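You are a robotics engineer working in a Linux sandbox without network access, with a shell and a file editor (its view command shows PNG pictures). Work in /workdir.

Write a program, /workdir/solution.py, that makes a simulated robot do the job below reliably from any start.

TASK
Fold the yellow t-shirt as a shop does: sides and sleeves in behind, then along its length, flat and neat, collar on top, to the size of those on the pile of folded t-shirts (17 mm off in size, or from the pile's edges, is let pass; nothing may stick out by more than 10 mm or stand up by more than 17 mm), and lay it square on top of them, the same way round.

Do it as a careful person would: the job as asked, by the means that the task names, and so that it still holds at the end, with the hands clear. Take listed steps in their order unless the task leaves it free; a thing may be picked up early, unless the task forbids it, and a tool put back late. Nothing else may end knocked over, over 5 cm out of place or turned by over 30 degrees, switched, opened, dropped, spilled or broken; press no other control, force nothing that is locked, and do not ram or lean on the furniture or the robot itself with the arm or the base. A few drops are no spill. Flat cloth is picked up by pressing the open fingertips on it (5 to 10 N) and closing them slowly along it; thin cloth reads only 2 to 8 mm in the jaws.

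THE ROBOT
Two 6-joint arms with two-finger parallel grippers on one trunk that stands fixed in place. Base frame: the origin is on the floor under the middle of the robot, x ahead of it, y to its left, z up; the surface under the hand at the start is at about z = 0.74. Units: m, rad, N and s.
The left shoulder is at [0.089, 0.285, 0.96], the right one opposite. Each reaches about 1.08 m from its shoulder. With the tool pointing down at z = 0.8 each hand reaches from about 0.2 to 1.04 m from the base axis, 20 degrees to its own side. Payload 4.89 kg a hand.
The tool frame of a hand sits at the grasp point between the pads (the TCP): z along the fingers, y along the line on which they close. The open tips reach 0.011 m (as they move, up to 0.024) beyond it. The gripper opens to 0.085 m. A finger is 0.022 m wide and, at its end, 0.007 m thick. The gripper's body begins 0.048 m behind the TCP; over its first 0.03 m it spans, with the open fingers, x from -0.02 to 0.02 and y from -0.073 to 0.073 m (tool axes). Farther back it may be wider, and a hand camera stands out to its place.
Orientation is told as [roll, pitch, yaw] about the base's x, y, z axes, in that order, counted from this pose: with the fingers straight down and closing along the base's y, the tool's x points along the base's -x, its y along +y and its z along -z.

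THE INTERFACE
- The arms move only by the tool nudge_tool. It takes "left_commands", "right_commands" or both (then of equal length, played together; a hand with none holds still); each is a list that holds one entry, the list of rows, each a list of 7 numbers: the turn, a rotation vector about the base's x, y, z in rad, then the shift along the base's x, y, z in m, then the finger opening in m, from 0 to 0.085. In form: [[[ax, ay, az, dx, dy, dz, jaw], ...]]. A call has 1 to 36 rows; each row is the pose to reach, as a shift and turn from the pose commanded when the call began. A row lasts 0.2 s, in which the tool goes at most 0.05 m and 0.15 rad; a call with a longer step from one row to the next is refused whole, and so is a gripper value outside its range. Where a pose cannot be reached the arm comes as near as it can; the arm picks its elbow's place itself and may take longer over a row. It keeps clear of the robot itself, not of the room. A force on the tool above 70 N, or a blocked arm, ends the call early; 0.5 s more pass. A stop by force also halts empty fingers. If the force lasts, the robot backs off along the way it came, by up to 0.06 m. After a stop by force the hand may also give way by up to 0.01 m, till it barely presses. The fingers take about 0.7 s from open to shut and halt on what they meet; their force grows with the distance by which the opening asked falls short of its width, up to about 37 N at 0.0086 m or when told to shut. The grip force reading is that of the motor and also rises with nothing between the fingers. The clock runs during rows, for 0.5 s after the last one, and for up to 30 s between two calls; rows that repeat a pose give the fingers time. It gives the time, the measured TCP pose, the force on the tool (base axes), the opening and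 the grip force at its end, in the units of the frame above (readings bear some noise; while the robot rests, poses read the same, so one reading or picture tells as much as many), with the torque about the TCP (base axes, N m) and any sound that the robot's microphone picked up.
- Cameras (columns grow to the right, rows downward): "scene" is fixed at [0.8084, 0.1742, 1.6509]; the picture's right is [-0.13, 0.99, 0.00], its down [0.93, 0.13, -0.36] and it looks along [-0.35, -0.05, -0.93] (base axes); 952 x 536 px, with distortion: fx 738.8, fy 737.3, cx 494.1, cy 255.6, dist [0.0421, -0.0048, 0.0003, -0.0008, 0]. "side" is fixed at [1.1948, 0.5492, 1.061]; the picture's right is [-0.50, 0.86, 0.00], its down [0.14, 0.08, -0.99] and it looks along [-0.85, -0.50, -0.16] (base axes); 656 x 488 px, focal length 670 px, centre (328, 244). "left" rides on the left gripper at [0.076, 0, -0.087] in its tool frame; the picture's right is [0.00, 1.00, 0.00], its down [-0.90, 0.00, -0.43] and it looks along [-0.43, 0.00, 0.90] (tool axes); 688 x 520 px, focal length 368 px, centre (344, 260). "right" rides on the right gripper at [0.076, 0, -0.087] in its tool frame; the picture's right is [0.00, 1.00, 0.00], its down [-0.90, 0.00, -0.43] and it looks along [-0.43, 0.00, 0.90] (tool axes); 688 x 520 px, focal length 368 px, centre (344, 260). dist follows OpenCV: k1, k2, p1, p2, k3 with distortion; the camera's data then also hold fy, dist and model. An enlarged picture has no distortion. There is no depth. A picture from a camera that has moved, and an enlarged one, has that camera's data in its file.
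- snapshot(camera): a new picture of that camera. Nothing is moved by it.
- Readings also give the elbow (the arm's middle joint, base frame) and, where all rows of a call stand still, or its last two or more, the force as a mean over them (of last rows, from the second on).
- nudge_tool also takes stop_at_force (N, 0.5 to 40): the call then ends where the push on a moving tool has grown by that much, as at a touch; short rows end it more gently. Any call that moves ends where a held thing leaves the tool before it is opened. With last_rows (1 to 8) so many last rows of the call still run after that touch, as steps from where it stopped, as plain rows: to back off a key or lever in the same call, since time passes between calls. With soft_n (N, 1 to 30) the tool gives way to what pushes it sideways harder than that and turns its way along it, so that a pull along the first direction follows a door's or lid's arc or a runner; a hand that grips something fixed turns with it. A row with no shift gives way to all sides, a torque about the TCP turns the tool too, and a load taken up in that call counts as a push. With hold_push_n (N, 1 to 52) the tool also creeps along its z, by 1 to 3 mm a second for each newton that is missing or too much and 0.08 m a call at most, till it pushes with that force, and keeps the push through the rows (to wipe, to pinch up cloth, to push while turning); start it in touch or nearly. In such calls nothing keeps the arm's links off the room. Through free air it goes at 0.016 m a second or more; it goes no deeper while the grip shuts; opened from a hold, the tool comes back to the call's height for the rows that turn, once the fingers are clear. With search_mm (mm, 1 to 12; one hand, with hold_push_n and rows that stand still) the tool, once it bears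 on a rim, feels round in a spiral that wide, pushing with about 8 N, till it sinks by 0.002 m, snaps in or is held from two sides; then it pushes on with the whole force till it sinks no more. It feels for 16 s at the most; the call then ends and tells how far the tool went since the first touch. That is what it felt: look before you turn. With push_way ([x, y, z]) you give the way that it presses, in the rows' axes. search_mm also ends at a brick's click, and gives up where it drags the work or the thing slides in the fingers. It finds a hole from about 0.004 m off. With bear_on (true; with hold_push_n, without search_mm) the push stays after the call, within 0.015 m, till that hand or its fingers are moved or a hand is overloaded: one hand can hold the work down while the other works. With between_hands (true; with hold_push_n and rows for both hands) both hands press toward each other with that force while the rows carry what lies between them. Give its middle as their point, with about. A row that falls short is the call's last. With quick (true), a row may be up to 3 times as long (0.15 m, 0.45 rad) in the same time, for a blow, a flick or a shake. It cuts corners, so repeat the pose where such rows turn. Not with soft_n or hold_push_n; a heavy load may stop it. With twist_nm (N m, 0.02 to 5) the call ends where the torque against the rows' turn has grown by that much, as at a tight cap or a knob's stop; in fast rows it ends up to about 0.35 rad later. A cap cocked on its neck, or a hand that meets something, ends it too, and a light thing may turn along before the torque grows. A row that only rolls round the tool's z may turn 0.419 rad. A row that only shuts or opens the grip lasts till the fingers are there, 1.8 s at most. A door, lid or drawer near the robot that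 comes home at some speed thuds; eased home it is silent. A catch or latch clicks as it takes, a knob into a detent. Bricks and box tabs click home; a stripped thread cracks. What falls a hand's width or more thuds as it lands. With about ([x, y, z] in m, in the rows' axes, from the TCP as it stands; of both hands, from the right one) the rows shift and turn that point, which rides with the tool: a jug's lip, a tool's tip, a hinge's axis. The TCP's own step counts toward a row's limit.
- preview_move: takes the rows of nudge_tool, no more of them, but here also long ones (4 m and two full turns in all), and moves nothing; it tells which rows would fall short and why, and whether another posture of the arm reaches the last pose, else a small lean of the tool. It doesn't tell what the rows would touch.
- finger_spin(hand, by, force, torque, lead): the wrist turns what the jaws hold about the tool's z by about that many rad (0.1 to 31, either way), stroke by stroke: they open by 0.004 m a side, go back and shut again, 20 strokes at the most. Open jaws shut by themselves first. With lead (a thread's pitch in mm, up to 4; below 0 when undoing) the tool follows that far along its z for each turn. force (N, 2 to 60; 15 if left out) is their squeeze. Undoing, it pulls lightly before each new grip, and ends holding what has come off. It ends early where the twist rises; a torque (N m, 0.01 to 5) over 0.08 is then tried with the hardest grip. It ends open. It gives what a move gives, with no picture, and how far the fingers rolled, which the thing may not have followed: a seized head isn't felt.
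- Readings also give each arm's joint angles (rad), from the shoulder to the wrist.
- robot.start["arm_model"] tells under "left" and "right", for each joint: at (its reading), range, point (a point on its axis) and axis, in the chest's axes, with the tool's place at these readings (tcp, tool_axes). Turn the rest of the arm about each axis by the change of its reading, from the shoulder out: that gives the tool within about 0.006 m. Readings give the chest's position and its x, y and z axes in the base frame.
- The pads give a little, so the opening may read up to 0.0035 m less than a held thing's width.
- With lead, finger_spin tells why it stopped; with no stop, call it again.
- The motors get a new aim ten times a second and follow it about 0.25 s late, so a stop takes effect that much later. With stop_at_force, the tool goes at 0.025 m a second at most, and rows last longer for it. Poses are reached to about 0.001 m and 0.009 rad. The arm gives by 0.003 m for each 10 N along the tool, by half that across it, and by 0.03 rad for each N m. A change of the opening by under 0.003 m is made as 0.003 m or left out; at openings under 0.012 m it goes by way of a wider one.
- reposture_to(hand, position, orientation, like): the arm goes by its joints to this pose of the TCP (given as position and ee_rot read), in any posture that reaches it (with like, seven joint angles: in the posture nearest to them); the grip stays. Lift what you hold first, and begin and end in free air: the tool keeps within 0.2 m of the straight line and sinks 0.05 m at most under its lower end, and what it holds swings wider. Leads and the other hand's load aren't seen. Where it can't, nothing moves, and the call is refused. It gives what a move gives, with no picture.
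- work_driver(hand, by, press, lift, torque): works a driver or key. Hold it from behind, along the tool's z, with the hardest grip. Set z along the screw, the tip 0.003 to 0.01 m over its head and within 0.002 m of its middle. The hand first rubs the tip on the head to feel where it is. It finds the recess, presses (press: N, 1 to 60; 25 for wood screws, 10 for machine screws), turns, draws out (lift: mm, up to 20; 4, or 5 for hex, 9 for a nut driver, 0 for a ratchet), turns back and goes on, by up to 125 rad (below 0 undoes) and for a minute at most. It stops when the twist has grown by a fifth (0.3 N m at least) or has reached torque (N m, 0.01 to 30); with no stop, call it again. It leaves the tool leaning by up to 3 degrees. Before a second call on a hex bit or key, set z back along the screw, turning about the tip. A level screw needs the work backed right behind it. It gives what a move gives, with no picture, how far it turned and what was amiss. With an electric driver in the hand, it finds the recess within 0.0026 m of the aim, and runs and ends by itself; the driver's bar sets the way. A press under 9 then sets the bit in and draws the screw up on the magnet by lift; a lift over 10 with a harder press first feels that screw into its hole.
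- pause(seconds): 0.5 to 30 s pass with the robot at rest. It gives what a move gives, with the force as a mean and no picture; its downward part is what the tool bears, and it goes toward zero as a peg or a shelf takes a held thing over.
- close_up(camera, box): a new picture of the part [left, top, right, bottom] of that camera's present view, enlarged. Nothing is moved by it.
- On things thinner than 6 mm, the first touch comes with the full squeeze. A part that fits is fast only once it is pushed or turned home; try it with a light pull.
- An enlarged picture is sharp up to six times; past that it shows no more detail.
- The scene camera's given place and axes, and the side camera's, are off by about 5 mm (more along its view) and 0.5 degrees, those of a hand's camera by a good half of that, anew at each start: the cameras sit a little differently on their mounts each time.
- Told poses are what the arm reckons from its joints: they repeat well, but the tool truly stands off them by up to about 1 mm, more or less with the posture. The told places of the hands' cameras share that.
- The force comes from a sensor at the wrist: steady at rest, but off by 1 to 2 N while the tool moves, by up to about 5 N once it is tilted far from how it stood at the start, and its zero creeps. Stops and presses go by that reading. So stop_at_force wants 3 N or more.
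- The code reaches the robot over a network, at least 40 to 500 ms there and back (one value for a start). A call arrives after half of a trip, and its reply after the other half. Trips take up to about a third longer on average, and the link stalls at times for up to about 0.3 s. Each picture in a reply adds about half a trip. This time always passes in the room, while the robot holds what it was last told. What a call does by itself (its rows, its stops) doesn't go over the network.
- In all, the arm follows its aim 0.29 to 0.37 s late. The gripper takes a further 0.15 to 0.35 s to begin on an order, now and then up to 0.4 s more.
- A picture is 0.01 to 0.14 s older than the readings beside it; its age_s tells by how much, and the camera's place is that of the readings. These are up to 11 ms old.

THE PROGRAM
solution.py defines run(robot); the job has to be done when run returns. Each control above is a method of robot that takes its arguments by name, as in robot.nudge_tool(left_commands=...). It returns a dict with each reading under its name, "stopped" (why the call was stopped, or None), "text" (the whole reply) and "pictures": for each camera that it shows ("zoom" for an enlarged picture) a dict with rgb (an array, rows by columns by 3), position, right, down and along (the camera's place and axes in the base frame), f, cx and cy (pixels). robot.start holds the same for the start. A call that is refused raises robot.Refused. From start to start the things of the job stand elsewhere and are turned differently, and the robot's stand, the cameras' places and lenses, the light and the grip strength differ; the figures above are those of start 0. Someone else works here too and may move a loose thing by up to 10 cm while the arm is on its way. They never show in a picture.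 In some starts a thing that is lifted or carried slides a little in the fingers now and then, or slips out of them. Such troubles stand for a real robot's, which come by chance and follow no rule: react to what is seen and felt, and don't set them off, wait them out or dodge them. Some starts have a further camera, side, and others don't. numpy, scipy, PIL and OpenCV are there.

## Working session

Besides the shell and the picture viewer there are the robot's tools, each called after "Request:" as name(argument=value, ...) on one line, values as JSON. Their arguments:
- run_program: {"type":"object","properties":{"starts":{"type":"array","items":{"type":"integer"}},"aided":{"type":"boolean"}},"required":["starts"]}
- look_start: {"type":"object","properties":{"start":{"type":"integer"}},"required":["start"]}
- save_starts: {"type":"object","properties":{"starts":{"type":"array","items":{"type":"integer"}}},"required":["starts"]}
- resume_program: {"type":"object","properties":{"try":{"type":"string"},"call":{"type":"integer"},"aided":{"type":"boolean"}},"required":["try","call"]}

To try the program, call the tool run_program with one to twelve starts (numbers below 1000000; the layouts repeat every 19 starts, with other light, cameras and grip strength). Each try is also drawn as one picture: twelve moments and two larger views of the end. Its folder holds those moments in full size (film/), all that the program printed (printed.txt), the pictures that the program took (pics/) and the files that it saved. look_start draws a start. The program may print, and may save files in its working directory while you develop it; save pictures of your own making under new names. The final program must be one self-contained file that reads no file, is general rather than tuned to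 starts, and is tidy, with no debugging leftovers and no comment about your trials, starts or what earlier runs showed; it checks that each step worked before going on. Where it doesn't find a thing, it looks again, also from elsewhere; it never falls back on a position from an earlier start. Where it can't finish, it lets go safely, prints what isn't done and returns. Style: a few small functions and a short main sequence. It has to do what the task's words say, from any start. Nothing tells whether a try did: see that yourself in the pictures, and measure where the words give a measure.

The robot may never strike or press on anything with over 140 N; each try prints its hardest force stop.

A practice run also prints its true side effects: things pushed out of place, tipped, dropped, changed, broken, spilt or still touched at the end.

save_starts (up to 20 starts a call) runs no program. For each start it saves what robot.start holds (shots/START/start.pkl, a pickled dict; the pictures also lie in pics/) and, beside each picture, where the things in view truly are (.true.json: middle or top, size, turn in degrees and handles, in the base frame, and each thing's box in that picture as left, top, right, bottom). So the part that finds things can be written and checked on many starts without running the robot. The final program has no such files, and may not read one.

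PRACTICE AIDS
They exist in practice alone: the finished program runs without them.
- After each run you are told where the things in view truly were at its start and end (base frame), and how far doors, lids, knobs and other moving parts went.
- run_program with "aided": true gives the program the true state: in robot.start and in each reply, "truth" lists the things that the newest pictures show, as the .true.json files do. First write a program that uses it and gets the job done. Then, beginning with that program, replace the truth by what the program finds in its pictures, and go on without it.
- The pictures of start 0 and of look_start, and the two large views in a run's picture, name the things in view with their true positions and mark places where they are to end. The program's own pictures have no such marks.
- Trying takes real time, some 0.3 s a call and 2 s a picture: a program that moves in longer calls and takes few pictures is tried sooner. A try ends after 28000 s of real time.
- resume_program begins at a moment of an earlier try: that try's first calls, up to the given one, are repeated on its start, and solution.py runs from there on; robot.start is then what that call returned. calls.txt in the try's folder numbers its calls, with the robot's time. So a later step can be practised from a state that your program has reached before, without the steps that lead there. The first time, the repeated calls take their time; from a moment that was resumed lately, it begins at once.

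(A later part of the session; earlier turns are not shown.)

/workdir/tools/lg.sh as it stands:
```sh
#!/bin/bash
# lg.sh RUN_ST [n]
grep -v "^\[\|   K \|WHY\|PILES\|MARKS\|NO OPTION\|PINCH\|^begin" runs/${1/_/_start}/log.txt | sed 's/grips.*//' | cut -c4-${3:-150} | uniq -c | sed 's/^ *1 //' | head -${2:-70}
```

View /workdir/viz/a.jpg

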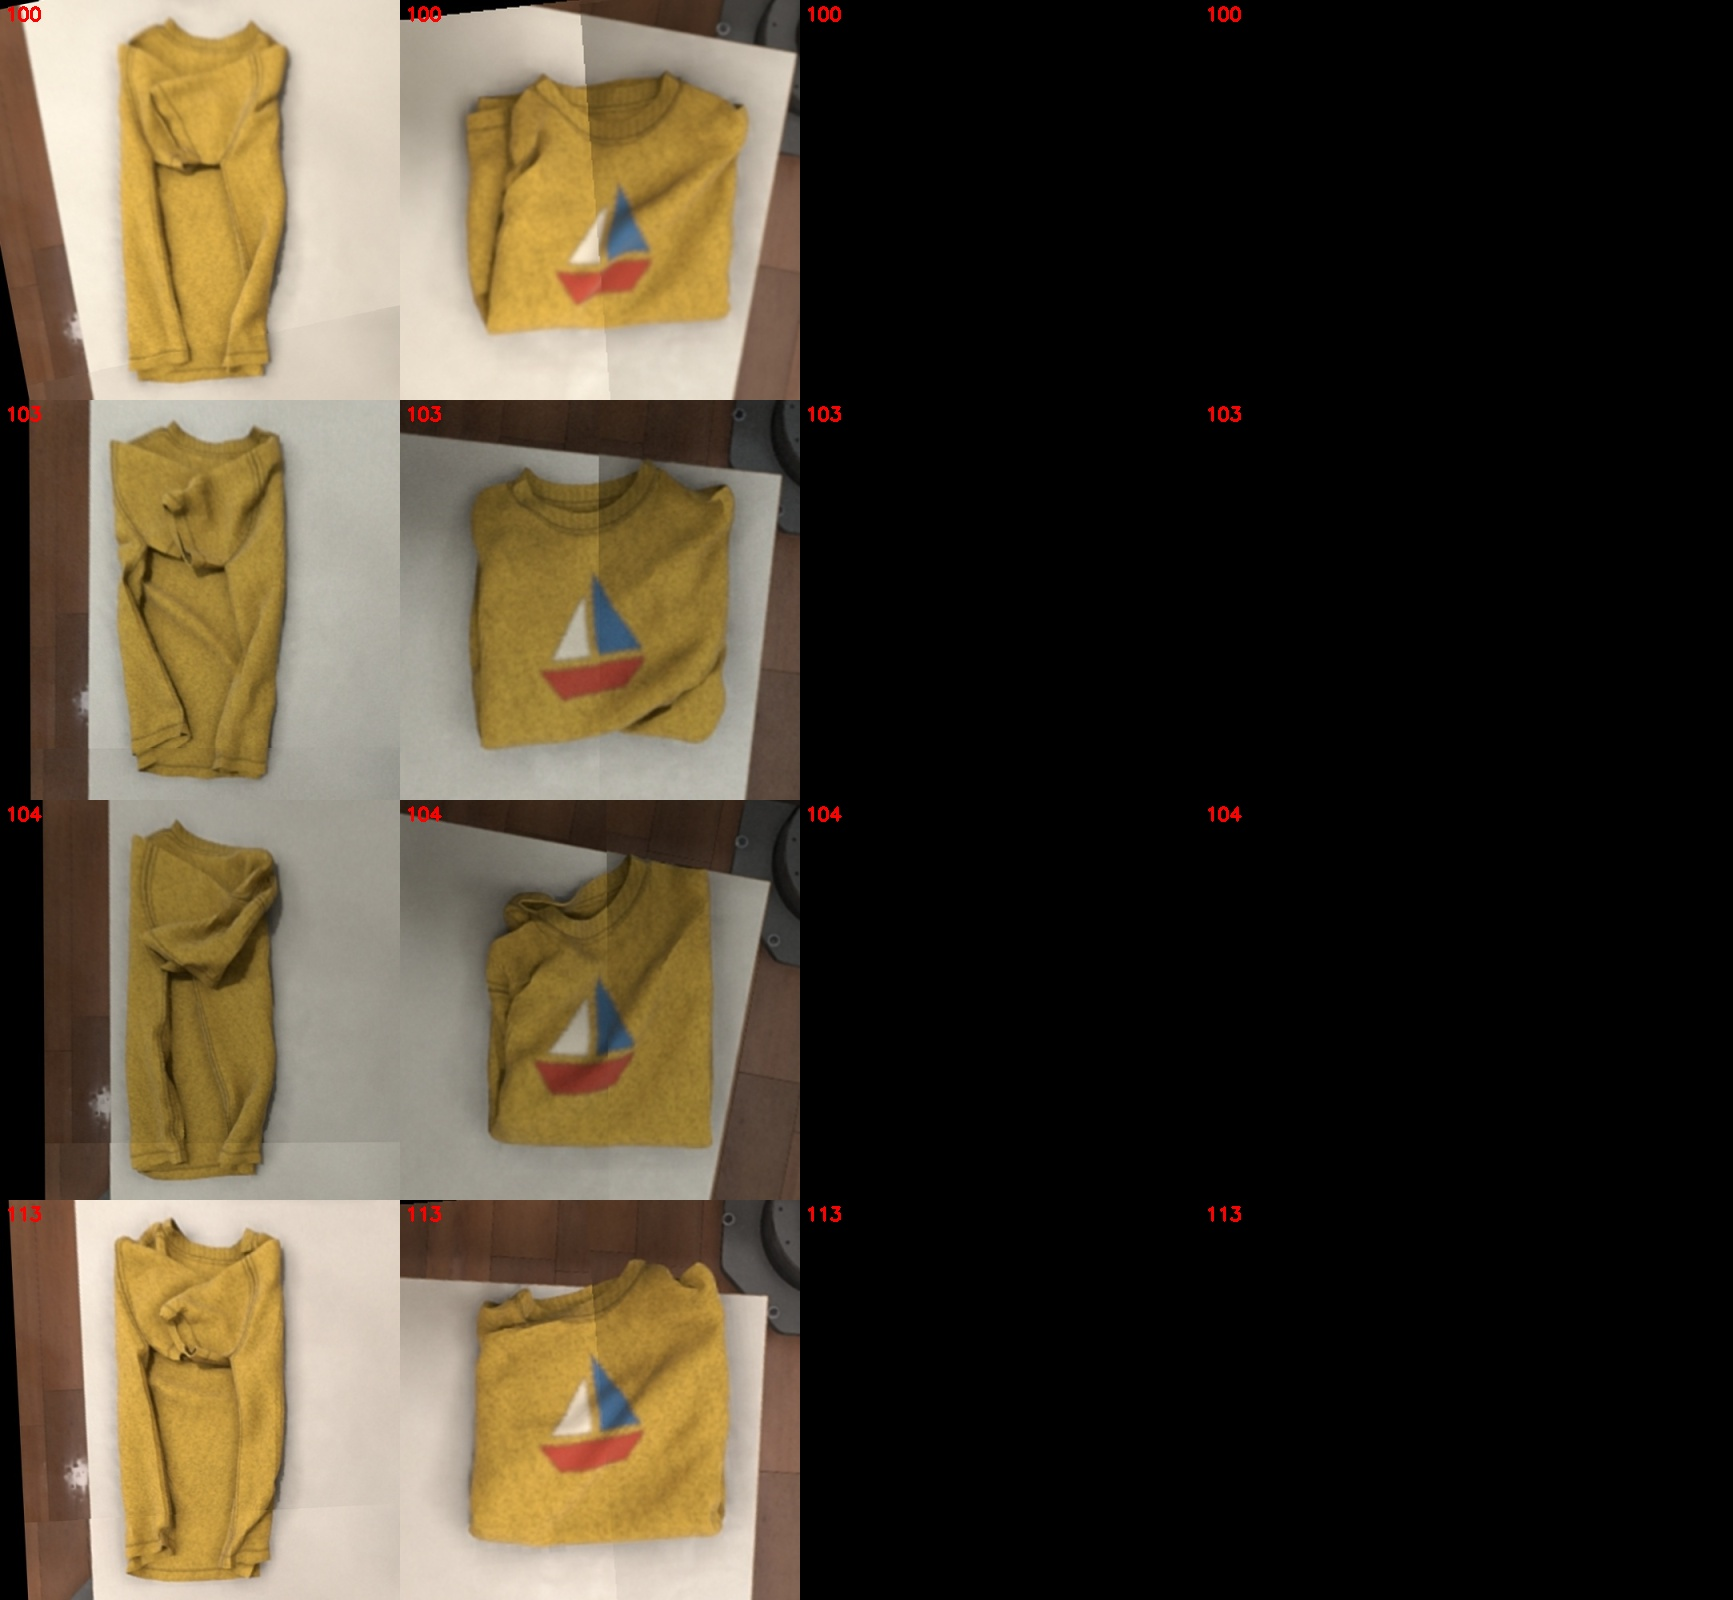

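```bash
cd /workdir; for s in 100 104 113; do echo == $s; tools/lg.sh 051_$s 26 210; done; ls runs | tail -30 | tr '\n' ' '; cat /tmp/feasL.py
```

```text
== 100
TABLE (0.23-0.202j) 0.0 support 12.2
PILE (0.919-0.395j) local (0.689+0.193j) yaw 153.7 size 0.232 0.189 h 0.038
SHIRT area 0.036 up False score 99 uneven 13.77 collar 0.55 at (0.411+0.259j) dir 74
PLAN cost 1.28 end (0.46+0.27j) forward 5 
SHIRT area 0.108 up True score 257 uneven 6.99 collar 0.91 at (0.381+0.255j) dir 141
PLAN cost 13.32 end (0.44+0.29j) forward 10 
SHORT  arm can: row 15 (row 15: the arm would meet the other arm; short by 0.007 m and 0.035 rad) left joints allow a turn about the tool's z of: [0.-0.524] right joints allow a turn about the tool's z of: [
SHIRT area 0.137 up False score 264 uneven 0.51 collar 0.83 at (0.319+0.256j) dir 6
SHIFTS now ((0.319+0.256j), 6, 16.0) of 180 [((0.329+0.166j), 10, 5.0), ((0.329+0.167j), 6, 5.3), ((0.337+0.087j), 6, 5.2)]
TOWFOLD to (0.33+0.154j) turn 4
FOLD cost 4.5 {'r': 0.13, 'l': 0.22}
SHIRT area 0.113 up False score 203 uneven 2.68 collar 0.83 at (0.316+0.18j) dir 10
FOLD cost 0.0 {'r': 0.59}
SHIRT area 0.113 up False score 196 uneven 2.75 collar 0.83 at (0.316+0.178j) dir 11
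FOLD cost 0.0 {'r': 0.21}
SHIRT area 0.081 up False score 135 uneven 5.95 collar 0.90 at (0.305+0.17j) dir 13
FOLD cost 0.2 {'r': 0.59}
SHIRT area 0.076 up False score 131 uneven 6.41 collar 0.90 at (0.314+0.165j) dir 13
BOX strip 0.429 x 0.187 out 11 extent [-0.218 -0.103  0.097] top 0.775 local (0.315+0.166j)
FOLD cost 6.0 {'l': 0.38, 'r': -0.4}
BOX lined 0.200 x 0.209 out 14 extent [-0.104 -0.118  0.106] top 0.791 local (0.148+0.132j)
RELIEF peak 54 at (-58+76j) med 32 true 51
BOX bundle 0.201 x 0.210 out 12 extent [-0.105 -0.117  0.106] top 0.791 local (0.148+0.132j)
PRINT Setback: the fold is not of the pile's size
PILE (0.918-0.395j) local (0.688+0.193j) yaw 153.8 size 0.231 0.188 h 0.040
SHIRT area 0.043 up True score 114 uneven 13.77 collar 0.79 at (0.15+0.13j) dir 168
== 104
TABLE (0.75-0.25j) 0.0 support 2.8
TABLE (0.23-0.25j) 0.0 support 11.0
PILE (0.931-0.451j) local (0.701+0.201j) yaw -163.0 size 0.230 0.189 h 0.034
SHIRT area 0.035 up False score 100 uneven 13.77 collar 0.56 at (0.375+0.275j) dir 89
SLIDE [0.37+0.28j 0.22+0.22j] 0.0 4 {'right': 'lean 0.00'}
SHIRT area 0.037 up False score 103 uneven 13.77 collar 0.49 at (0.225+0.223j) dir 89
PLAN cost 2.37 end (0.5+0.25j) forward 5 
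SHIRT area 0.112 up True score 248 uneven 6.15 collar 0.92 at (0.416+0.239j) dir 140
PLAN cost 13.82 end (0.46+0.27j) forward 10 
SHIRT area 0.134 up False score 248 uneven 0.63 collar 0.74 at (0.333+0.261j) dir 10
SHIFTS now ((0.333+0.261j), 10, 16.0) of 144 [((0.314+0.113j), 3, 4.8), ((0.358+0.114j), 3, 4.9), ((0.355+0.135j), -2, 5.0)]
TOWFOLD to (0.312+0.101j) turn -7
FOLD cost 4.2 {'r': 0.09, 'l': 0.47}
SHIRT area 0.108 up False score 180 uneven 3.17 collar 0.86 at (0.304+0.12j) dir 3
FOLD cost 0.0 {'r': 0.12}
SHIRT area 0.070 up False score 112 uneven 6.95 collar 0.58 at (0.296+0.108j) dir 13
FOLD cost 0.0 {'r': 0.57}
SHIRT area 0.068 up False score 108 uneven 7.20 collar 0.56 at (0.301+0.105j) dir 17
BOX strip 0.425 x 0.169 out 9 extent [-0.215 -0.092  0.089] top 0.790 local (0.308+0.107j)
FOLD cost 6.7 {'l': 0.1, 'r': -0.4}
BOX lined 0.230 x 0.174 out 14 extent [-0.117 -0.089  0.09 ] top 0.787 local (0.122+0.114j)
RELIEF peak 44 at (-50+73j) med 28 true 47
BOX bundle 0.231 x 0.176 out 15 extent [-0.117 -0.089  0.091] top 0.787 local (0.121+0.114j)
PRINT Setback: the fold does not show its front and collar
PILE (0.931-0.451j) local (0.701+0.201j) yaw -163.0 size 0.230 0.189 h 0.034
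SHIRT area 0.039 up True score 108 uneven 55.56 collar 0.00 at (0.131+0.108j) dir -130
== 113
TABLE (0.286-0.25j) 0.0 support 13.3
PILE (0.913-0.533j) local (0.627+0.283j) yaw -179.4 size 0.229 0.190 h 0.032
SHIRT area 0.035 up False score 99 uneven 13.77 collar 0.59 at (0.419+0.173j) dir 73
PLAN cost 2.59 end (0.42+0.25j) forward 10 
SHIRT area 0.098 up True score 188 uneven 7.63 collar 0.58 at (0.344+0.227j) dir 143
PLAN cost 14.35 end (0.4+0.27j) forward 10 
SHIRT area 0.132 up False score 222 uneven 0.80 collar 0.62 at (0.268+0.259j) dir 9
SHIFTS now ((0.268+0.259j), 9, 16.0) of 177 [((0.288+0.132j), 3, 5.6), ((0.295+0.092j), 9, 6.2), ((0.285+0.153j), -1, 6.1)]
TOWFOLD to (0.29+0.12j) turn -6
FOLD cost 4.0 {'r': 0.15, 'l': 0.21}
SHIRT area 0.109 up False score 172 uneven 3.12 collar 0.58 at (0.272+0.142j) dir 6
FOLD cost 0.0 {'r': 0.59}
SHIRT area 0.108 up False score 172 uneven 3.19 collar 0.62 at (0.27+0.143j) dir 5
FOLD cost 0.0 {'r': 0.22}
SHIRT area 0.083 up False score 105 uneven 5.72 collar 0.43 at (0.258+0.142j) dir 10
FOLD cost 0.0 {'r': 0.47}
SHIRT area 0.078 up False score 102 uneven 6.24 collar 0.44 at (0.267+0.136j) dir 13
BOX strip 0.429 x 0.195 out 5 extent [-0.217 -0.1    0.102] top 0.780 local (0.27+0.138j)
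FOLD cost 7.6 {'l': 0.24, 'r': -0.4}
BOX lined 0.224 x 0.196 out 8 extent [-0.116 -0.102  0.104] top 0.783 local (0.088+0.128j)
RELIEF peak 38 at (-43+71j) med 22 true 43
BOX bundle 0.224 x 0.197 out 7 extent [-0.115 -0.102  0.103] top 0.783 local (0.088+0.129j)
PRINT Setback: the fold does not show its front and collar
PILE (0.911-0.534j) local (0.625+0.284j) yaw -179.2 size 0.229 0.188 h 0.036
SHIRT area 0.043 up True score 94 uneven 13.77 collar 0.00 at (0.097+0.126j) dir -66
PLAN cost 8.24 end (0.08+0.23j) forward -180 
045_start60 045_start61 045_start62 045_start65 045_start66 048_start62 048_start63 048_start64 048_start65 048_start66 048_start75 049_start81 049_start82 049_start83 049_start84 049_start85 049_start94 050_start81 051_start100 051_start103 051_start104 051_start106 051_start108 051_start109 051_start110 051_start111 051_start112 051_start113 051_start95 051_start97 import sys,os,pickle,time; sys.path[:0]=['/workdir/tools','/workdir']
import numpy as np
from mock2 import Mock
import main; from main import *
st=int(sys.argv[1])
s=pickle.load(open(f'/workdir/shots/{st%19}/start.pkl','rb'))
table=Table([s['pictures'][c] for c in ('scene','left','right')])
arms=Arms(Mock(st,[]),table)
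pile=pickle.load(open(f'/workdir/runs/025_start{st%19}/seen.pkl','rb'))['pile']; pile.length,pile.width,pile.height=.229,.188,.042
table.obstacle=pile
print(st,'pile',np.round(table.local(pile.centre),3),'bases',np.round(table.local(np.array(list(BASE.values()))),2)); t=time.time(); n=0
us=np.arange(.23,.40,.03); degs=[float(a) for a in sys.argv[2:]]
print('    ',*[' '.join('%4.2f'%u for u in us)+' |%3d'%d for d in degs])
for v in np.arange(.09,.28,.03):
    row=[]
    for deg in degs:
        up=table.along*np.exp(-1j*np.radians(deg))
        for u in us:
            c=folding_cost(arms,pile,table.place(u+1j*v)+.21*up,up); row.append('%4.1f'%c if c<14 else '  - '); n+=1
        row.append('|   ')
    print('%.2f'%v,*row,flush=True)
print((time.time()-t)/n)
```

```bash
cd /workdir; cat tools/hooks.py; ls runs/050*; cat tools/t_len.py
```

```text
import sys,time,os,re,json; sys.path.insert(0,'/workdir')
import numpy as np, cv2, main
from main import *
def say(*a):
    with open('log.txt','a') as f: print(*a,file=f)
main.print=lambda *a:say('   PRINT',*a)
def start_no(): return int(re.findall(r'start(\d+)',os.getcwd())[-1])
def start_data(i=None):
    import pickle
    return pickle.load(open(f'/workdir/shots/{(start_no() if i is None else i)%19}/start.pkl','rb'))
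def saved_table(i=None):
    s=start_data(i); return Table([s['pictures'][c] for c in ('scene','left','right')])
class Capped(Exception): pass
S=SimpleNamespace(n=0,k=0,truth={},t0=time.time(),arms=None,cap=2300)
def keep(r):
    for t in (r.get('truth') or []): S.truth[t['name']]=t
def truth(name):
    for n,t in S.truth.items():
        if name in n: return t
def caller():
    f=sys._getframe(2); out=[]
    while f and len(out)<6:
        n=f.f_code.co_name
        if n not in('play','move','picture','<lambda>','call','run','<genexpr>','<listcomp>','<module>','wrapped') and not n.startswith('_'): out.append(n)
        f=f.f_back
    return '<'.join(out[:3])
class Logged:
    def __init__(s,r):
        s.r=r; s.start=r.start; s.Refused=r.Refused; keep(r.start); say('begin',time.ctime())
    def __getattr__(s,name):
        def call(**kw):
            if time.time()-S.t0>S.cap: say('TIME CAP'); raise Capped()
            t1=time.time(); r=getattr(s.r,name)(**kw); S.n+=1; keep(r); t=truth('yellow')
            if name=='nudge_tool':
                say(f"[{S.n} t={r.get('clock')} w={time.time()-S.t0:.0f}] {caller()}",*[f"| {h[0]} {r[h+'_position']} F{r[h+'_force']} j{r[h+'_gripper_width']}" for h in HANDS if h+'_commands' in kw],(r.get('stopped') or '')[:110]); 'short' in r['text'] and say('   SHORT',re.sub(r'(\d+, )+','',r['text'][max(0,r['text'].find('short')-60):][:260]).replace('\n',' '))
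            elif name=='preview_move': say(f'[{S.n} w={time.time()-S.t0:.0f}] preview {time.time()-t1:.1f}s',caller(),r['text'][:12]); 'short' in r['text'] and say('   PREVIEW',caller(),re.sub(r'(\d+, )+','',r['text'])[:130]); return r
            else: say(f'[{S.n}] {name}',kw,caller())
            if t and name!='nudge_tool': say('      K',t.get('own_corners'),'n',t.get('neck'),'top',t['top_z'],'open',t.get('lies_open'),'c',t.get('centre'))
            return r
        return call
def save(name,rgb):
    S.k+=1; cv2.imwrite(f'top{S.k:02d}_{name}.png',rgb[...,::-1])
def px(grid,z):
    a=(z-grid[0,0]); return int(round(dot(a,grid[0,1]-grid[0,0])/abs(grid[0,1]-grid[0,0])**2)),int(round(dot(a,grid[1,0]-grid[0,0])/abs(grid[1,0]-grid[0,0])**2))
def wrap(owner,name,after=None,before=None):
    f=getattr(owner,name)
    def wrapped(*a,**k):
        if before: before(*a,**k)
        r=f(*a,**k)
        if after: after(r,*a,**k)
        return r
    setattr(owner,name,wrapped)
def _shirt(r,s,view,grid,patch,before=None):
    im=view.copy(); S.shirt=s
    for q,m in list(zip(s.neck+s.up*PATTERN.points,s.met))[::3]: cv2.circle(im,px(grid,q),2,(0,255,0) if m>.5 else (255,0,0),-1)
    cv2.putText(im,'%d %s'%(s.match,'%.1f'%s.unevenness()),(90,1070),0,1.3,(0,255,255),2)
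    save('shirt',im[380:,40:720])
    say('   SHIRT area %.3f up %s score %.0f uneven %.2f collar %.2f at %s dir %.0f'%(patch.area,s.face_up,s.match,s.unevenness(),s.collar.match,np.round(S.arms.table.local(s.collar.place-.21*s.up if s.match>145 else s.centre),3),np.degrees(np.angle(np.conj(s.up/S.arms.table.along)))))
wrap(Shirt,'__init__',_shirt)
def _seen(r,*a,**k): S.view,S.grid=r[:2]
wrap(main,'see_yellow',_seen)
def _arms(r,s,*a): S.arms=s
wrap(Arms,'__init__',_arms)
def _plan(arms,plan):
    t=arms.table; say('   PLAN cost %.2f end %s forward %.0f grips'%(plan.cost,np.round(t.local(plan.end),3),np.degrees(np.angle(np.conj(plan.forward/t.along)))),{h:(complex(np.round(t.local(plane(q)),3)),q[3:6].round(2).tolist()) for h,q in plan.grips.items()})
wrap(main,'lay_out',before=_plan)
def _pp(r,arms,a,b,along,level,turn=0.,**k): S.way,S.turn=[a,b],turn
wrap(main,'plan_press',_pp)
def _slide(arms,plan,force=4): say('   SLIDE',np.round(arms.table.local(np.array(S.way)),2),round(S.turn,2),force,plan and {h:'lean %.2f'%length(np.array(p)[:,4:6]).max() for h,p in plan[1].items()})
wrap(main,'slide',before=_slide)
def _pinch(arms,grips,out): say('   PINCH',{h:(complex(np.round(arms.table.local(plane(q)),3)),'lean %.2f'%length(q[4:6])) for h,q in grips.items()})
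wrap(main,'pinch',before=_pinch)
def _pile(p,arms): S.pile=p; say('   PILE',np.round(p.centre,3),'local',np.round(arms.table.local(p.centre),3),'yaw %.1f size %.3f %.3f h %.3f'%(np.degrees(np.angle(p.up/1j)),p.length,p.width,p.height))
wrap(main,'see_pile',_pile)
def show_box(b,name,other=None):
    c=b if other is None else other
    g=c.centre+c.up*np.add.outer(np.arange(1,-1,-1/250),1j*np.arange(1,-1,-1/250))*(0.24 if b.length>0.3 else 0.16)
    rows,cols=(((g-S.grid[0,0])/(e-S.grid[0,0])).real.astype(np.float32) for e in (S.grid[1,0],S.grid[0,1]))
    im=cv2.remap(S.view,cols,rows,cv2.INTER_CUBIC); cv2.imwrite(f'raw{S.k+1:02d}_{name}.jpg',im[...,::-1])
    for x,col in ((b,(0,255,0)),(other,(255,0,0))):
        if x is not None: cv2.polylines(im,[np.array([px(g,x.place(a*x.length/2+1j*k*x.width/2)) for a,k in ((1,1),(1,-1),(-1,-1),(-1,1))])],True,col,1)
    t=truth('yellow'); top=t['top_z'] if t else 0
    cv2.putText(im,'%.0fx%.0f out %.0f top %.0f'%(1000*b.length,1000*b.width,1000*b.sticks_out(),1000*(top-.74)),(5,490),0,0.9,(0,0,255),2)
    save(name,im); say('   BOX',name,'%.3f x %.3f out %.0f'%(b.length,b.width,1000*b.sticks_out()),'extent',np.round([b.outline.real.min(),b.outline.imag.min(),b.outline.imag.max()],3),'top %.3f'%top,'local',np.round(S.arms.table.local(b.centre),3))
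wrap(main,'fold_sides',lambda r,*a:show_box(r,'strip'))
wrap(main,'fold_length',lambda r,*a:show_box(r,'bundle'))
def marks(name,b):
    t=truth('yellow')
    if not t: return
    P=np.array(t['own_corners']+[t['neck']]); z=(plane(P)-b.centre)/b.up
    say('   MARKS',name,*['%s(%.0f,%.0f,%.0f)'%(n,1000*w.real,1000*w.imag,1000*(h-.74)) for n,w,h in zip('hem hem cuff cuff neck'.split(),z,P[:,2])])
def _topview(r,pictures,grid,height): S.last=(r,grid)
wrap(main,'top_view',_topview)
def _relief(r,*a): S.relief=r
wrap(main,'relief',_relief)
def _over(b,arms,place,up,base):
    S.view,S.grid=S.last; ground=.041*(base>0); inner=cv2.erode(b.patch.filled.astype(np.uint8), np.ones((21, 21))) > 0; R=S.relief-ground
    im=cv2.applyColorMap(np.clip(R/.05*255,0,255).astype(np.uint8),cv2.COLORMAP_JET)*b.patch.filled[...,None]; cv2.circle(im,px(S.grid,b.peak),6,(255,255,255),2)
    t=truth('yellow'); top=1000*(t['top_z']-.74-ground) if t else 0
    cv2.putText(im,'pk %.0f med %.0f true %.0f'%(1000*R[inner].max(),1000*np.median(R[inner]),top),(55,345),0,.7,(255,255,255),2); save('relief',im[50:350,50:350,::-1])
    say('   RELIEF peak %.0f at %s med %.0f true %.0f'%(1000*R[inner].max(),np.round(1000*(b.peak-b.centre)/b.up),1000*np.median(R[inner]),top))
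wrap(main,'look_over',_over)
def _stacked(b,arms,p):
    show_box(b,'onpile',p)
    say('   RESULT off',np.round(1000*(b.centre-p.centre)/p.up,1),'turn %.1f'%np.degrees(np.angle(b.up/p.up)),'misfit %.0f'%(1000*misfit(b,p)),'square',lies_square(b,p),'up %.0f'%(1000*b.stands_up),flaws(b,p)); marks('onpile',b); piles('stacked')
wrap(main,'see_stacked',_stacked)
wrap(main,'shovel',before=lambda arms,places,*a:say('   SHOVEL',np.round(arms.table.local(places[[0,-1]]),2)))
def _lined(arms,b,p): say('   TOW from',np.round(1000*(b.centre-p.centre)/p.up),'turn %.1f'%np.degrees(np.angle(b.up/p.up)))
wrap(main,'tow',before=_lined)
wrap(main,'see_bundle',lambda b,arms:(show_box(b,'lined'),marks('lined',b)))
wrap(main,'stack',lambda r,*a:say('   STACKED',r[1]))
wrap(main,'take_off',before=lambda *a:say('   TAKEOFF'))
def _tow(r,arms,b,p,*a): side_at(arms.robot,p.centre,0.79,0.17,'landed')
wrap(main,'tow',_tow)
def piles(name):
    say('   PILES',name,[(n.split()[1],t.get('centre'),t.get('yaw')) for n,t in S.truth.items() if 'folded' in n])
    b,y=truth('blue'),truth('yellow')
    if b and y and name=='stacked':
        up=1j*np.exp(1j*np.radians(b['yaw'])); z=(plane(np.array([y['centre'],y['neck']]))-plane(np.array(b['centre'])))/up; say('   TRUE middle,neck on blue',np.round(1000*z),'blue',b['centre'][:2],b['yaw'])
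wrap(main,'settle',lambda r,arms,p:(side_at(arms.robot,p.centre,0.79,0.17,'end'),piles('settled')))
wrap(main,'see_pile',lambda *a:piles('seen'))
wrap(main,'plan_stacking',lambda r,arms,b,p:say('   DEPOT',np.round(arms.table.local(np.array(r[:2])),3),r[2]))
def why(arms,paths,start=None):
    rows=timed(start or arms.aim,paths); B={}; out={}
    for h in HANDS:
        span,roll,B[h]=posture(h,rows[h])
        out[h]=dict(span=span.max().round(3),roll=abs(roll).max().round(2),wall=(TABLE_DEPTH-arms.table.local(plane(B[h])).imag-RADII).min().round(3),table=((B[h][:,5:,2]-RADII[5:]).min()-TABLE_Z).round(3))
    ap=length(B['left'][:,:,None]-B['right'][:,None])-RADII[:,None]-RADII
    return {h:{k:float(v) for k,v in o.items()} for h,o in out.items()},float(ap.min().round(3)),[int(i) for i in np.unravel_index(ap.argmin(),ap.shape)]
def _easiest(r,arms,options):
    if r is None:
        rest={h:rest_pose(arms,h) for h in HANDS}; S.quiet or say('   NO OPTION of',len(options))
        for o in sorted(options,key=lambda o:o[0])[:0 if S.quiet else 2]: say('   WHY',list(o[1]),why(arms,{h:p[1:] for h,p in o[1].items()},{**rest,**{h:p[0] for h,p in o[1].items()}}))
wrap(main,'easiest',_easiest)
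_move=Arms.move
def move(s,paths,*a,**k):
    try: return _move(s,paths,*a,**k)
    except Setback as e:
        if 'no room' in str(e): say('   NOROOM',caller(),why(s,paths),'from',{h:s.aim[h].round(2).tolist() for h in HANDS},'now %.3f'%clearance(s.pose,s.table),'to',{h:p[-1].round(2).tolist() for h,p in paths.items()})
        raise
Arms.move=move
main.watch=lambda arms,place,name:side_at(arms.robot,place,0.79,0.17,name)
def side_at(robot,place,z,size=0.22,name='side'):
    p=robot.start['pictures'].get('side')
    if p is None: return
    c,r=project(p,space(np.array([place]),z)); w=p['f']*size/length(space(place,z)-p['position']); H,W=p['rgb'].shape[:2]
    box=[int(np.clip(c[0]-w,0,W-20)),int(np.clip(r[0]-w*.75,0,H-20)),int(np.clip(c[0]+w,20,W)),int(np.clip(r[0]+w*.75,20,H))]
    try: save('v'+name,robot.close_up(camera='side',box=box)['pictures']['zoom']['rgb'])
    except robot.Refused as e: say('refused',e)
def sweep(pictures,grid,low,high,step=0.0015,win=7):
    hs=np.arange(low,high,step); score=[]
    for h in hs:
        V=[]
        for p in pictures:
            g=cv2.remap(p['rgb'].astype(np.float32).sum(2),*project(p,space(grid,TABLE_Z+h)),cv2.INTER_LINEAR)
            g=cv2.GaussianBlur(g,(0,0),0.8)-cv2.GaussianBlur(g,(0,0),3); V.append(g/np.sqrt(cv2.GaussianBlur(g*g,(0,0),win/2)+0.3))
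        score.append(cv2.GaussianBlur(sum(a*b for a,b in zip(V,V[1:])),(0,0),win/2))
    score=np.array(score); return hs[score.argmax(0)],score.max(0)/(len(pictures)-1)
def parts(rows,table):
    out={}; balls={}
    for h in HANDS:
        span,roll,balls[h]=posture(h,rows[h]); wrist=balls[h][:,WRIST]
        ob=np.hypot(np.maximum(0,wrist[...,0]-BEAM_FRONT),np.maximum(0,wrist[...,2]-BEAM_TOP))
        d=dict(reach=10*(ARM_SPAN+.006-span),near=span-LEAST_SPAN,roll=.3*(3-abs(roll)),wall=(TABLE_DEPTH-table.local(plane(balls[h])).imag-RADII).min(1),
               table=(balls[h][:,5:,2]-RADII[5:]).min(1)-TABLE_Z+.003,beam=(np.minimum(ob,abs(plane(wrist)-MAST)-.03)-RADII[WRIST]).min(1),
               shoulder=(length(wrist[:,:,None]-balls[h][:,None,SHOULDER])-RADII[WRIST][:,None]-RADII[SHOULDER]).min((1,2)),axis=abs(plane(wrist[:,8])-BASE[h])-.18)
        out.update({h[0]+'.'+k:v for k,v in d.items()})
        if table.obstacle: out[h[0]+'.pile']=(np.hypot(table.obstacle.distance(plane(wrist)),np.maximum(0,wrist[...,2]-TABLE_Z-table.obstacle.height-.01))-RADII[WRIST]).min(1)+.012
    out['arms']=(length(balls['left'][:,:,None]-balls['right'][:,None])-RADII[:,None]-RADII).min((1,2))
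    return ' '.join('%s %.3f@%.1f'%(k,v.min(),v.argmin()/len(v)) for k,v in out.items() if v.min()<.024)

S.quiet=0
def _bs(r,arms,pile,collar,up,shifts,limit):
    t=arms.table; d=lambda c,u:(complex(np.round(t.local(c-.21*u),3)),round(float(np.degrees(np.angle(t.along/u)))),round(float(folding_cost(arms,pile,c,u)),1))
    say('   SHIFTS now',d(collar,up),'of',len(shifts),[d(sp*collar+o,sp*up) for sp,o in r[:3]])
wrap(main,'better_shifts',_bs)
wrap(main,'plan_side_fold',lambda r,arms,*a:r[2] and say('   TOWFOLD to',np.round(arms.table.local(r[1]*(S.shirt.collar.place-.21*S.shirt.up)+r[2]),3),'turn %.0f'%-np.degrees(np.angle(r[1]))))
wrap(Table,'__init__',lambda r,t,p:say('   TABLE',np.round(t.corner,3),'%.1f support %.1f'%(np.degrees(np.angle(t.along)),t.support)))
def go(robot,cap=2400):
    S.cap=cap
    try: main.run(Logged(robot))
    except Capped: pass
wrap(main,'fold',before=lambda arms,p:p and say('   FOLD cost %.1f'%p[0],{h[0]:round(float(dot(plane(within_reach(h,q[-2])[0][4:6]),p[2][h][1])),2) for h,q in p[1].items()}))
calls.txt
film
film.png
log.txt
pics
printed.txt
raw01_bundle.jpg
solution.py
top01_bundle.png
from hooks import *
import hooks
def test(robot,want,st=5):
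    r=Logged(robot); table=saved_table(st); arms=Arms(r,table); pile=see_pile(arms); table.obstacle=pile
    b=see_bundle(arms); strip=Box(b.patch,table.along)
    collar = fit_collar(strip.patch, strip.place(strip.length / 2), strip.up).place
    shoulders = [(strip.edge_toward(1, 1j * side * SHOULDER_SPOT.imag) - collar) / strip.up for side in (1, -1)]
    opts=length_folds(table, pile, collar, strip.up, shoulders)
    lean=lambda o,h:dot(plane(o[1][h][-2][4:6]-o[1][h][0][4:6]),strip.up)
    opts=[(10*sum(abs(lean(o,h)-want[h]) for h in HANDS)+.3*o[0],*o[1:]) for o in opts]
    plan=easiest(arms,opts); say('   leans',{h:np.round(plan[1][h][-2][3:6],2) for h in HANDS})
    fold(arms,plan); b=see_bundle(arms); b=look_over(arms,b.centre,b.up,0.); show_box(b,'bundle'); say('   FLAWS',flaws(b,pile,.006))
```

```bash
cd /workdir; cat tools/mont.py; grep -v "^\[" runs/050_start81/log.txt | grep -v "  K " | cut -c1-200; for r in 049_start82 049_start83 049_start85 049_start94 049_start81 049_start84; do echo $r; grep -E "FOLD cost|BOX strip|BOX bundle|PLAN|SHIRT" runs/$r/log.txt | cut -c1-110 | head -20; done
```

```text
import cv2,numpy as np,glob,sys
# usage: mont.py size ncol spec...   spec = run_start:NN,NN
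S,n=int(sys.argv[1]),int(sys.argv[2]); ims=[]
for spec in sys.argv[3:]:
    r,ks=spec.split(':'); r=r.replace('_','_start')
    for k in ks.split(','):
        for f in sorted(glob.glob(f'/workdir/runs/{r}/top{int(k):02d}_*.png' if k.isdigit() else f'/workdir/runs/{r}/top*{k}*.png')):
            im=cv2.imread(f); s=S/max(im.shape[:2]); im=cv2.resize(im,None,fx=s,fy=s,interpolation=cv2.INTER_AREA)
            im=np.pad(im,((0,S-im.shape[0]),(0,S-im.shape[1]),(0,0))); cv2.putText(im,r.replace('_start','s')+' '+f.split('/top')[-1][:-4],(4,14),0,.45,(0,0,255),1); ims.append(im)
while len(ims)%n: ims.append(np.zeros((S,S,3),np.uint8))
cv2.imwrite('/workdir/viz/a.jpg',np.vstack([np.hstack(ims[i:i+n]) for i in range(0,len(ims),n)]),[1,85])
begin Sat Dec 26 17:58:43 2026
   TABLE (0.226-0.206j) 0.0 support 10.9
   leans {'left': array([-1.41,  0.2 , -0.66]), 'right': array([-1.66, -0.4 ,  0.04])}
   PINCH {'left': ((0.507+0.14j), 'lean 0.65'), 'right': ((0.496+0.278j), 'lean 0.05')}
   BOX bundle 0.246 x 0.192 out 10 extent [-0.125 -0.099  0.105] top 0.780 local (0.119+0.175j)
   FLAWS ["is not of the pile's size"]
049_start82
   SHIRT area 0.035 up False score 98 uneven 13.77 collar 0.57 at (0.347+0.147j) dir 49
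   PLAN cost 0.38 end (0.24+0.27j) forward 170 grips {'left': ((0.337+0.044j), [0.06, -0.02, -0.05]), 'right':
   SHIRT area 0.108 up False score 224 uneven 5.99 collar 0.81 at (0.32+0.236j) dir 37
   PLAN cost 0.42 end (0.18+0.29j) forward 165 grips {'left': ((0.529+0.183j), [-1.69, -0.05, 0.01]), 'right':
   SHIRT area 0.141 up True score 328 uneven 0.72 collar 0.95 at (0.289+0.249j) dir 165
   PLAN cost 1.93 end (0.44+0.27j) forward -5 grips {'left': ((0.114+0.12j), [-1.84, 0.05, -0.01]), 'right': (
   SHIRT area 0.139 up False score 297 uneven 0.45 collar 0.85 at (0.311+0.267j) dir -8
   FOLD cost 0.9 {'l': 0.05, 'r': 0.52}
   SHIRT area 0.114 up False score 226 uneven 2.58 collar 0.84 at (0.311+0.122j) dir 0
   FOLD cost 0.0 {'r': 0.6}
   SHIRT area 0.112 up False score 226 uneven 2.75 collar 0.87 at (0.31+0.119j) dir 1
   FOLD cost 1.0 {'r': 0.25, 'l': 0.59}
   SHIRT area 0.079 up False score 108 uneven 6.12 collar 0.59 at (0.301+0.11j) dir 5
   BOX strip 0.435 x 0.190 out 6 extent [-0.219 -0.1    0.098] top 0.788 local (0.306+0.11j)
   FOLD cost 2.2 {'l': 0.4, 'r': 0.4}
   BOX bundle 0.219 x 0.192 out 5 extent [-0.111 -0.1    0.1  ] top 0.782 local (0.143+0.113j)
049_start83
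   SHIRT area 0.035 up False score 95 uneven 13.77 collar 0.59 at (0.342+0.166j) dir 99
   PLAN cost 0.57 end (0.48+0.27j) forward -5 grips {'left': ((0.398+0.079j), [-0.58, -0.05, -0.03]), 'right':
   SHIRT area 0.096 up True score 186 uneven 7.77 collar 0.63 at (0.417+0.272j) dir 133
   PLAN cost 2.76 end (0.44+0.27j) forward -5 grips {'left': ((0.191+0.259j), [-1.28, 0.05, 0.01]), 'right': (
   SHIRT area 0.139 up False score 266 uneven 0.58 collar 0.65 at (0.32+0.289j) dir -2
   FOLD cost 4.8 {'r': 0.06, 'l': 0.36}
   SHIRT area 0.105 up False score 149 uneven 3.51 collar 0.52 at (0.319+0.298j) dir -4
   FOLD cost 0.0 {'r': 0.35}
   SHIRT area 0.081 up False score 98 uneven 5.93 collar 0.52 at (0.307+0.302j) dir 1
   FOLD cost 0.0 {'r': 0.46}
   SHIRT area 0.073 up False score 93 uneven 6.66 collar 0.52 at (0.317+0.292j) dir -6
   BOX strip 0.437 x 0.179 out 10 extent [-0.223 -0.097  0.093] top 0.779 local (0.315+0.293j)
   FOLD cost 5.9 {'l': 0.2, 'r': 0.0}
   BOX bundle 0.217 x 0.189 out 3 extent [-0.11  -0.097  0.098] top 0.780 local (0.149+0.305j)
049_start85
   SHIRT area 0.035 up False score 98 uneven 13.77 collar 0.53 at (0.356+0.273j) dir 87
   SHIRT area 0.037 up False score 102 uneven 13.77 collar 0.47 at (0.223+0.225j) dir 88
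   PLAN cost 2.20 end (0.46+0.25j) forward 10 grips {'left': ((0.291+0.134j), [-0.69, 0.05, -0.11]), 'right': 
   SHIRT area 0.111 up True score 246 uneven 6.13 collar 0.90 at (0.372+0.233j) dir 145
   PLAN cost 13.52 end (0.44+0.27j) forward 10 grips {'left': ((0.163+0.169j), [-1.49, 0.05, -0.0]), 'right': 
   SHIRT area 0.137 up False score 278 uneven 0.35 collar 0.89 at (0.322+0.242j) dir 9
   FOLD cost 3.9 {'r': 0.5, 'l': 0.23}
   SHIRT area 0.116 up False score 231 uneven 2.43 collar 0.86 at (0.32+0.165j) dir 1
   FOLD cost 0.0 {'r': 0.29}
   SHIRT area 0.078 up False score 130 uneven 6.22 collar 0.62 at (0.308+0.145j) dir 7
   FOLD cost 0.0 {'r': 0.6}
   SHIRT area 0.076 up False score 127 uneven 6.44 collar 0.62 at (0.313+0.141j) dir 7
   BOX strip 0.432 x 0.183 out 9 extent [-0.218 -0.098  0.1  ] top 0.784 local (0.318+0.143j)
   FOLD cost 5.4 {'l': 0.15, 'r': 0.0}
   BOX bundle 0.220 x 0.197 out 9 extent [-0.113 -0.105  0.101] top 0.782 local (0.144+0.143j)
049_start94
   SHIRT area 0.035 up False score 97 uneven 13.77 collar 0.59 at (0.42+0.169j) dir 77
   PLAN cost 2.69 end (0.4+0.25j) forward 15 grips {'left': ((0.441+0.069j), [-0.2, 0.44, -0.14]), 'right': ((
   SHIRT area 0.103 up True score 220 uneven 6.90 collar 0.89 at (0.329+0.226j) dir 146
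   PLAN cost 14.78 end (0.4+0.27j) forward 11 grips {'left': ((0.119+0.16j), [-1.5, 0.05, 0.0]), 'right': ((0.
   SHIRT area 0.138 up False score 258 uneven 0.56 collar 0.93 at (0.275+0.246j) dir 17
   FOLD cost 2.5 {'r': 0.12, 'l': 0.5}
   SHIRT area 0.113 up False score 191 uneven 2.72 collar 0.94 at (0.267+0.114j) dir 3
   FOLD cost 0.0 {'r': 0.6}
   SHIRT area 0.112 up False score 189 uneven 2.81 collar 0.94 at (0.267+0.112j) dir 3
   FOLD cost 0.0 {'r': 0.41}
   SHIRT area 0.078 up False score 122 uneven 6.16 collar 0.71 at (0.254+0.099j) dir 3
   FOLD cost 0.0 {'r': 0.52}
   SHIRT area 0.074 up False score 112 uneven 6.56 collar 0.71 at (0.261+0.094j) dir 2
   BOX strip 0.436 x 0.182 out 10 extent [-0.221 -0.098  0.096] top 0.792 local (0.261+0.096j)
   FOLD cost 5.4 {'l': 0.4, 'r': 0.0}
   BOX bundle 0.214 x 0.190 out 7 extent [-0.108 -0.098  0.098] top 0.780 local (0.116+0.096j)
049_start81
   SHIRT area 0.035 up False score 99 uneven 13.77 collar 0.53 at (0.415+0.258j) dir 75
   PLAN cost 1.28 end (0.46+0.27j) forward 5 grips {'left': ((0.451+0.161j), [-0.37, 0.38, -0.2]), 'right': ((
   SHIRT area 0.104 up True score 261 uneven 7.15 collar 0.94 at (0.376+0.251j) dir 141
   PLAN cost 14.09 end (0.46+0.29j) forward 11 grips {'left': ((0.161+0.205j), [-1.41, 0.05, 0.01]), 'right': 
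   SHIRT area 0.136 up False score 274 uneven 0.44 collar 0.82 at (0.335+0.258j) dir 7
   FOLD cost 3.5 {'r': 0.08, 'l': 0.4}
   SHIRT area 0.111 up False score 198 uneven 2.94 collar 0.75 at (0.33+0.196j) dir 5
   FOLD cost 0.0 {'r': 0.31}
   SHIRT area 0.083 up False score 114 uneven 5.75 collar 0.57 at (0.318+0.192j) dir 7
   FOLD cost 0.0 {'r': 0.51}
   SHIRT area 0.078 up False score 107 uneven 6.21 collar 0.56 at (0.327+0.186j) dir 10
   BOX strip 0.428 x 0.190 out 9 extent [-0.218 -0.101  0.102] top 0.786 local (0.328+0.189j)
   SHIRT area 0.077 up False score 112 uneven 6.34 collar 0.59 at (0.314+0.173j) dir 10
   SHIRT area 0.075 up False score 117 uneven 13.77 collar 0.65 at (0.223+0.196j) dir 98
   SHIRT area 0.072 up False score 130 uneven 13.77 collar 0.59 at (0.256+0.268j) dir 118
   SHIRT area 0.070 up False score 123 uneven 13.77 collar 0.44 at (0.219+0.232j) dir 139
   PLAN cost 2.70 end (0.18+0.27j) forward 170 grips {'left': ((0.083+0.086j), [1.0, 0.03, -0.05]), 'right': (
   SHIRT area 0.067 up False score 135 uneven 8.29 collar 0.56 at (0.241+0.241j) dir 49
   PLAN cost 0.28 end (0.46+0.27j) forward 5 grips {'left': ((0.151+0.026j), [-0.14, -0.01, -0.05]), 'right': 
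   SHIRT area 0.069 up False score 145 uneven 7.26 collar 0.15 at (0.502+0.289j) dir 113
049_start84
   SHIRT area 0.035 up False score 96 uneven 13.77 collar 0.59 at (0.378+0.26j) dir 55
   PLAN cost 2.67 end (0.42+0.25j) forward 5 grips {'left': ((0.359+0.158j), [-0.23, 0.57, -0.19]), 'right': (
   SHIRT area 0.095 up True score 189 uneven 8.28 collar 0.86 at (0.336+0.235j) dir 139
   PLAN cost 14.37 end (0.42+0.27j) forward 10 grips {'left': ((0.12+0.198j), [-1.38, 0.07, -0.08]), 'right': 
   SHIRT area 0.130 up False score 193 uneven 1.34 collar 0.61 at (0.277+0.246j) dir 8
   SHIRT area 0.130 up False score 194 uneven 1.32 collar 0.61 at (0.277+0.247j) dir 8
   SHIRT area 0.130 up False score 194 uneven 1.33 collar 0.61 at (0.277+0.248j) dir 8
   SHIRT area 0.130 up False score 195 uneven 1.34 collar 0.61 at (0.277+0.247j) dir 8
   SHIRT area 0.130 up False score 195 uneven 1.33 collar 0.61 at (0.277+0.248j) dir 8
   SHIRT area 0.130 up False score 194 uneven 1.34 collar 0.61 at (0.277+0.248j) dir 7
   SHIRT area 0.130 up False score 194 uneven 1.33 collar 0.61 at (0.277+0.247j) dir 8
   SHIRT area 0.130 up False score 193 uneven 1.36 collar 0.61 at (0.277+0.245j) dir 8
   SHIRT area 0.130 up False score 194 uneven 1.34 collar 0.61 at (0.277+0.248j) dir 8
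   SHIRT area 0.130 up False score 196 uneven 1.35 collar 0.61 at (0.277+0.247j) dir 8
   SHIRT area 0.130 up False score 195 uneven 1.34 collar 0.61 at (0.277+0.247j) dir 8
   SHIRT area 0.130 up False score 195 uneven 1.33 collar 0.61 at (0.277+0.248j) dir 7
   SHIRT area 0.130 up False score 193 uneven 1.33 collar 0.61 at (0.277+0.246j) dir 8
   SHIRT area 0.130 up False score 194 uneven 1.35 collar 0.61 at (0.277+0.247j) dir 8
```

View /workdir/runs/050_start81/raw01_bundle.jpg

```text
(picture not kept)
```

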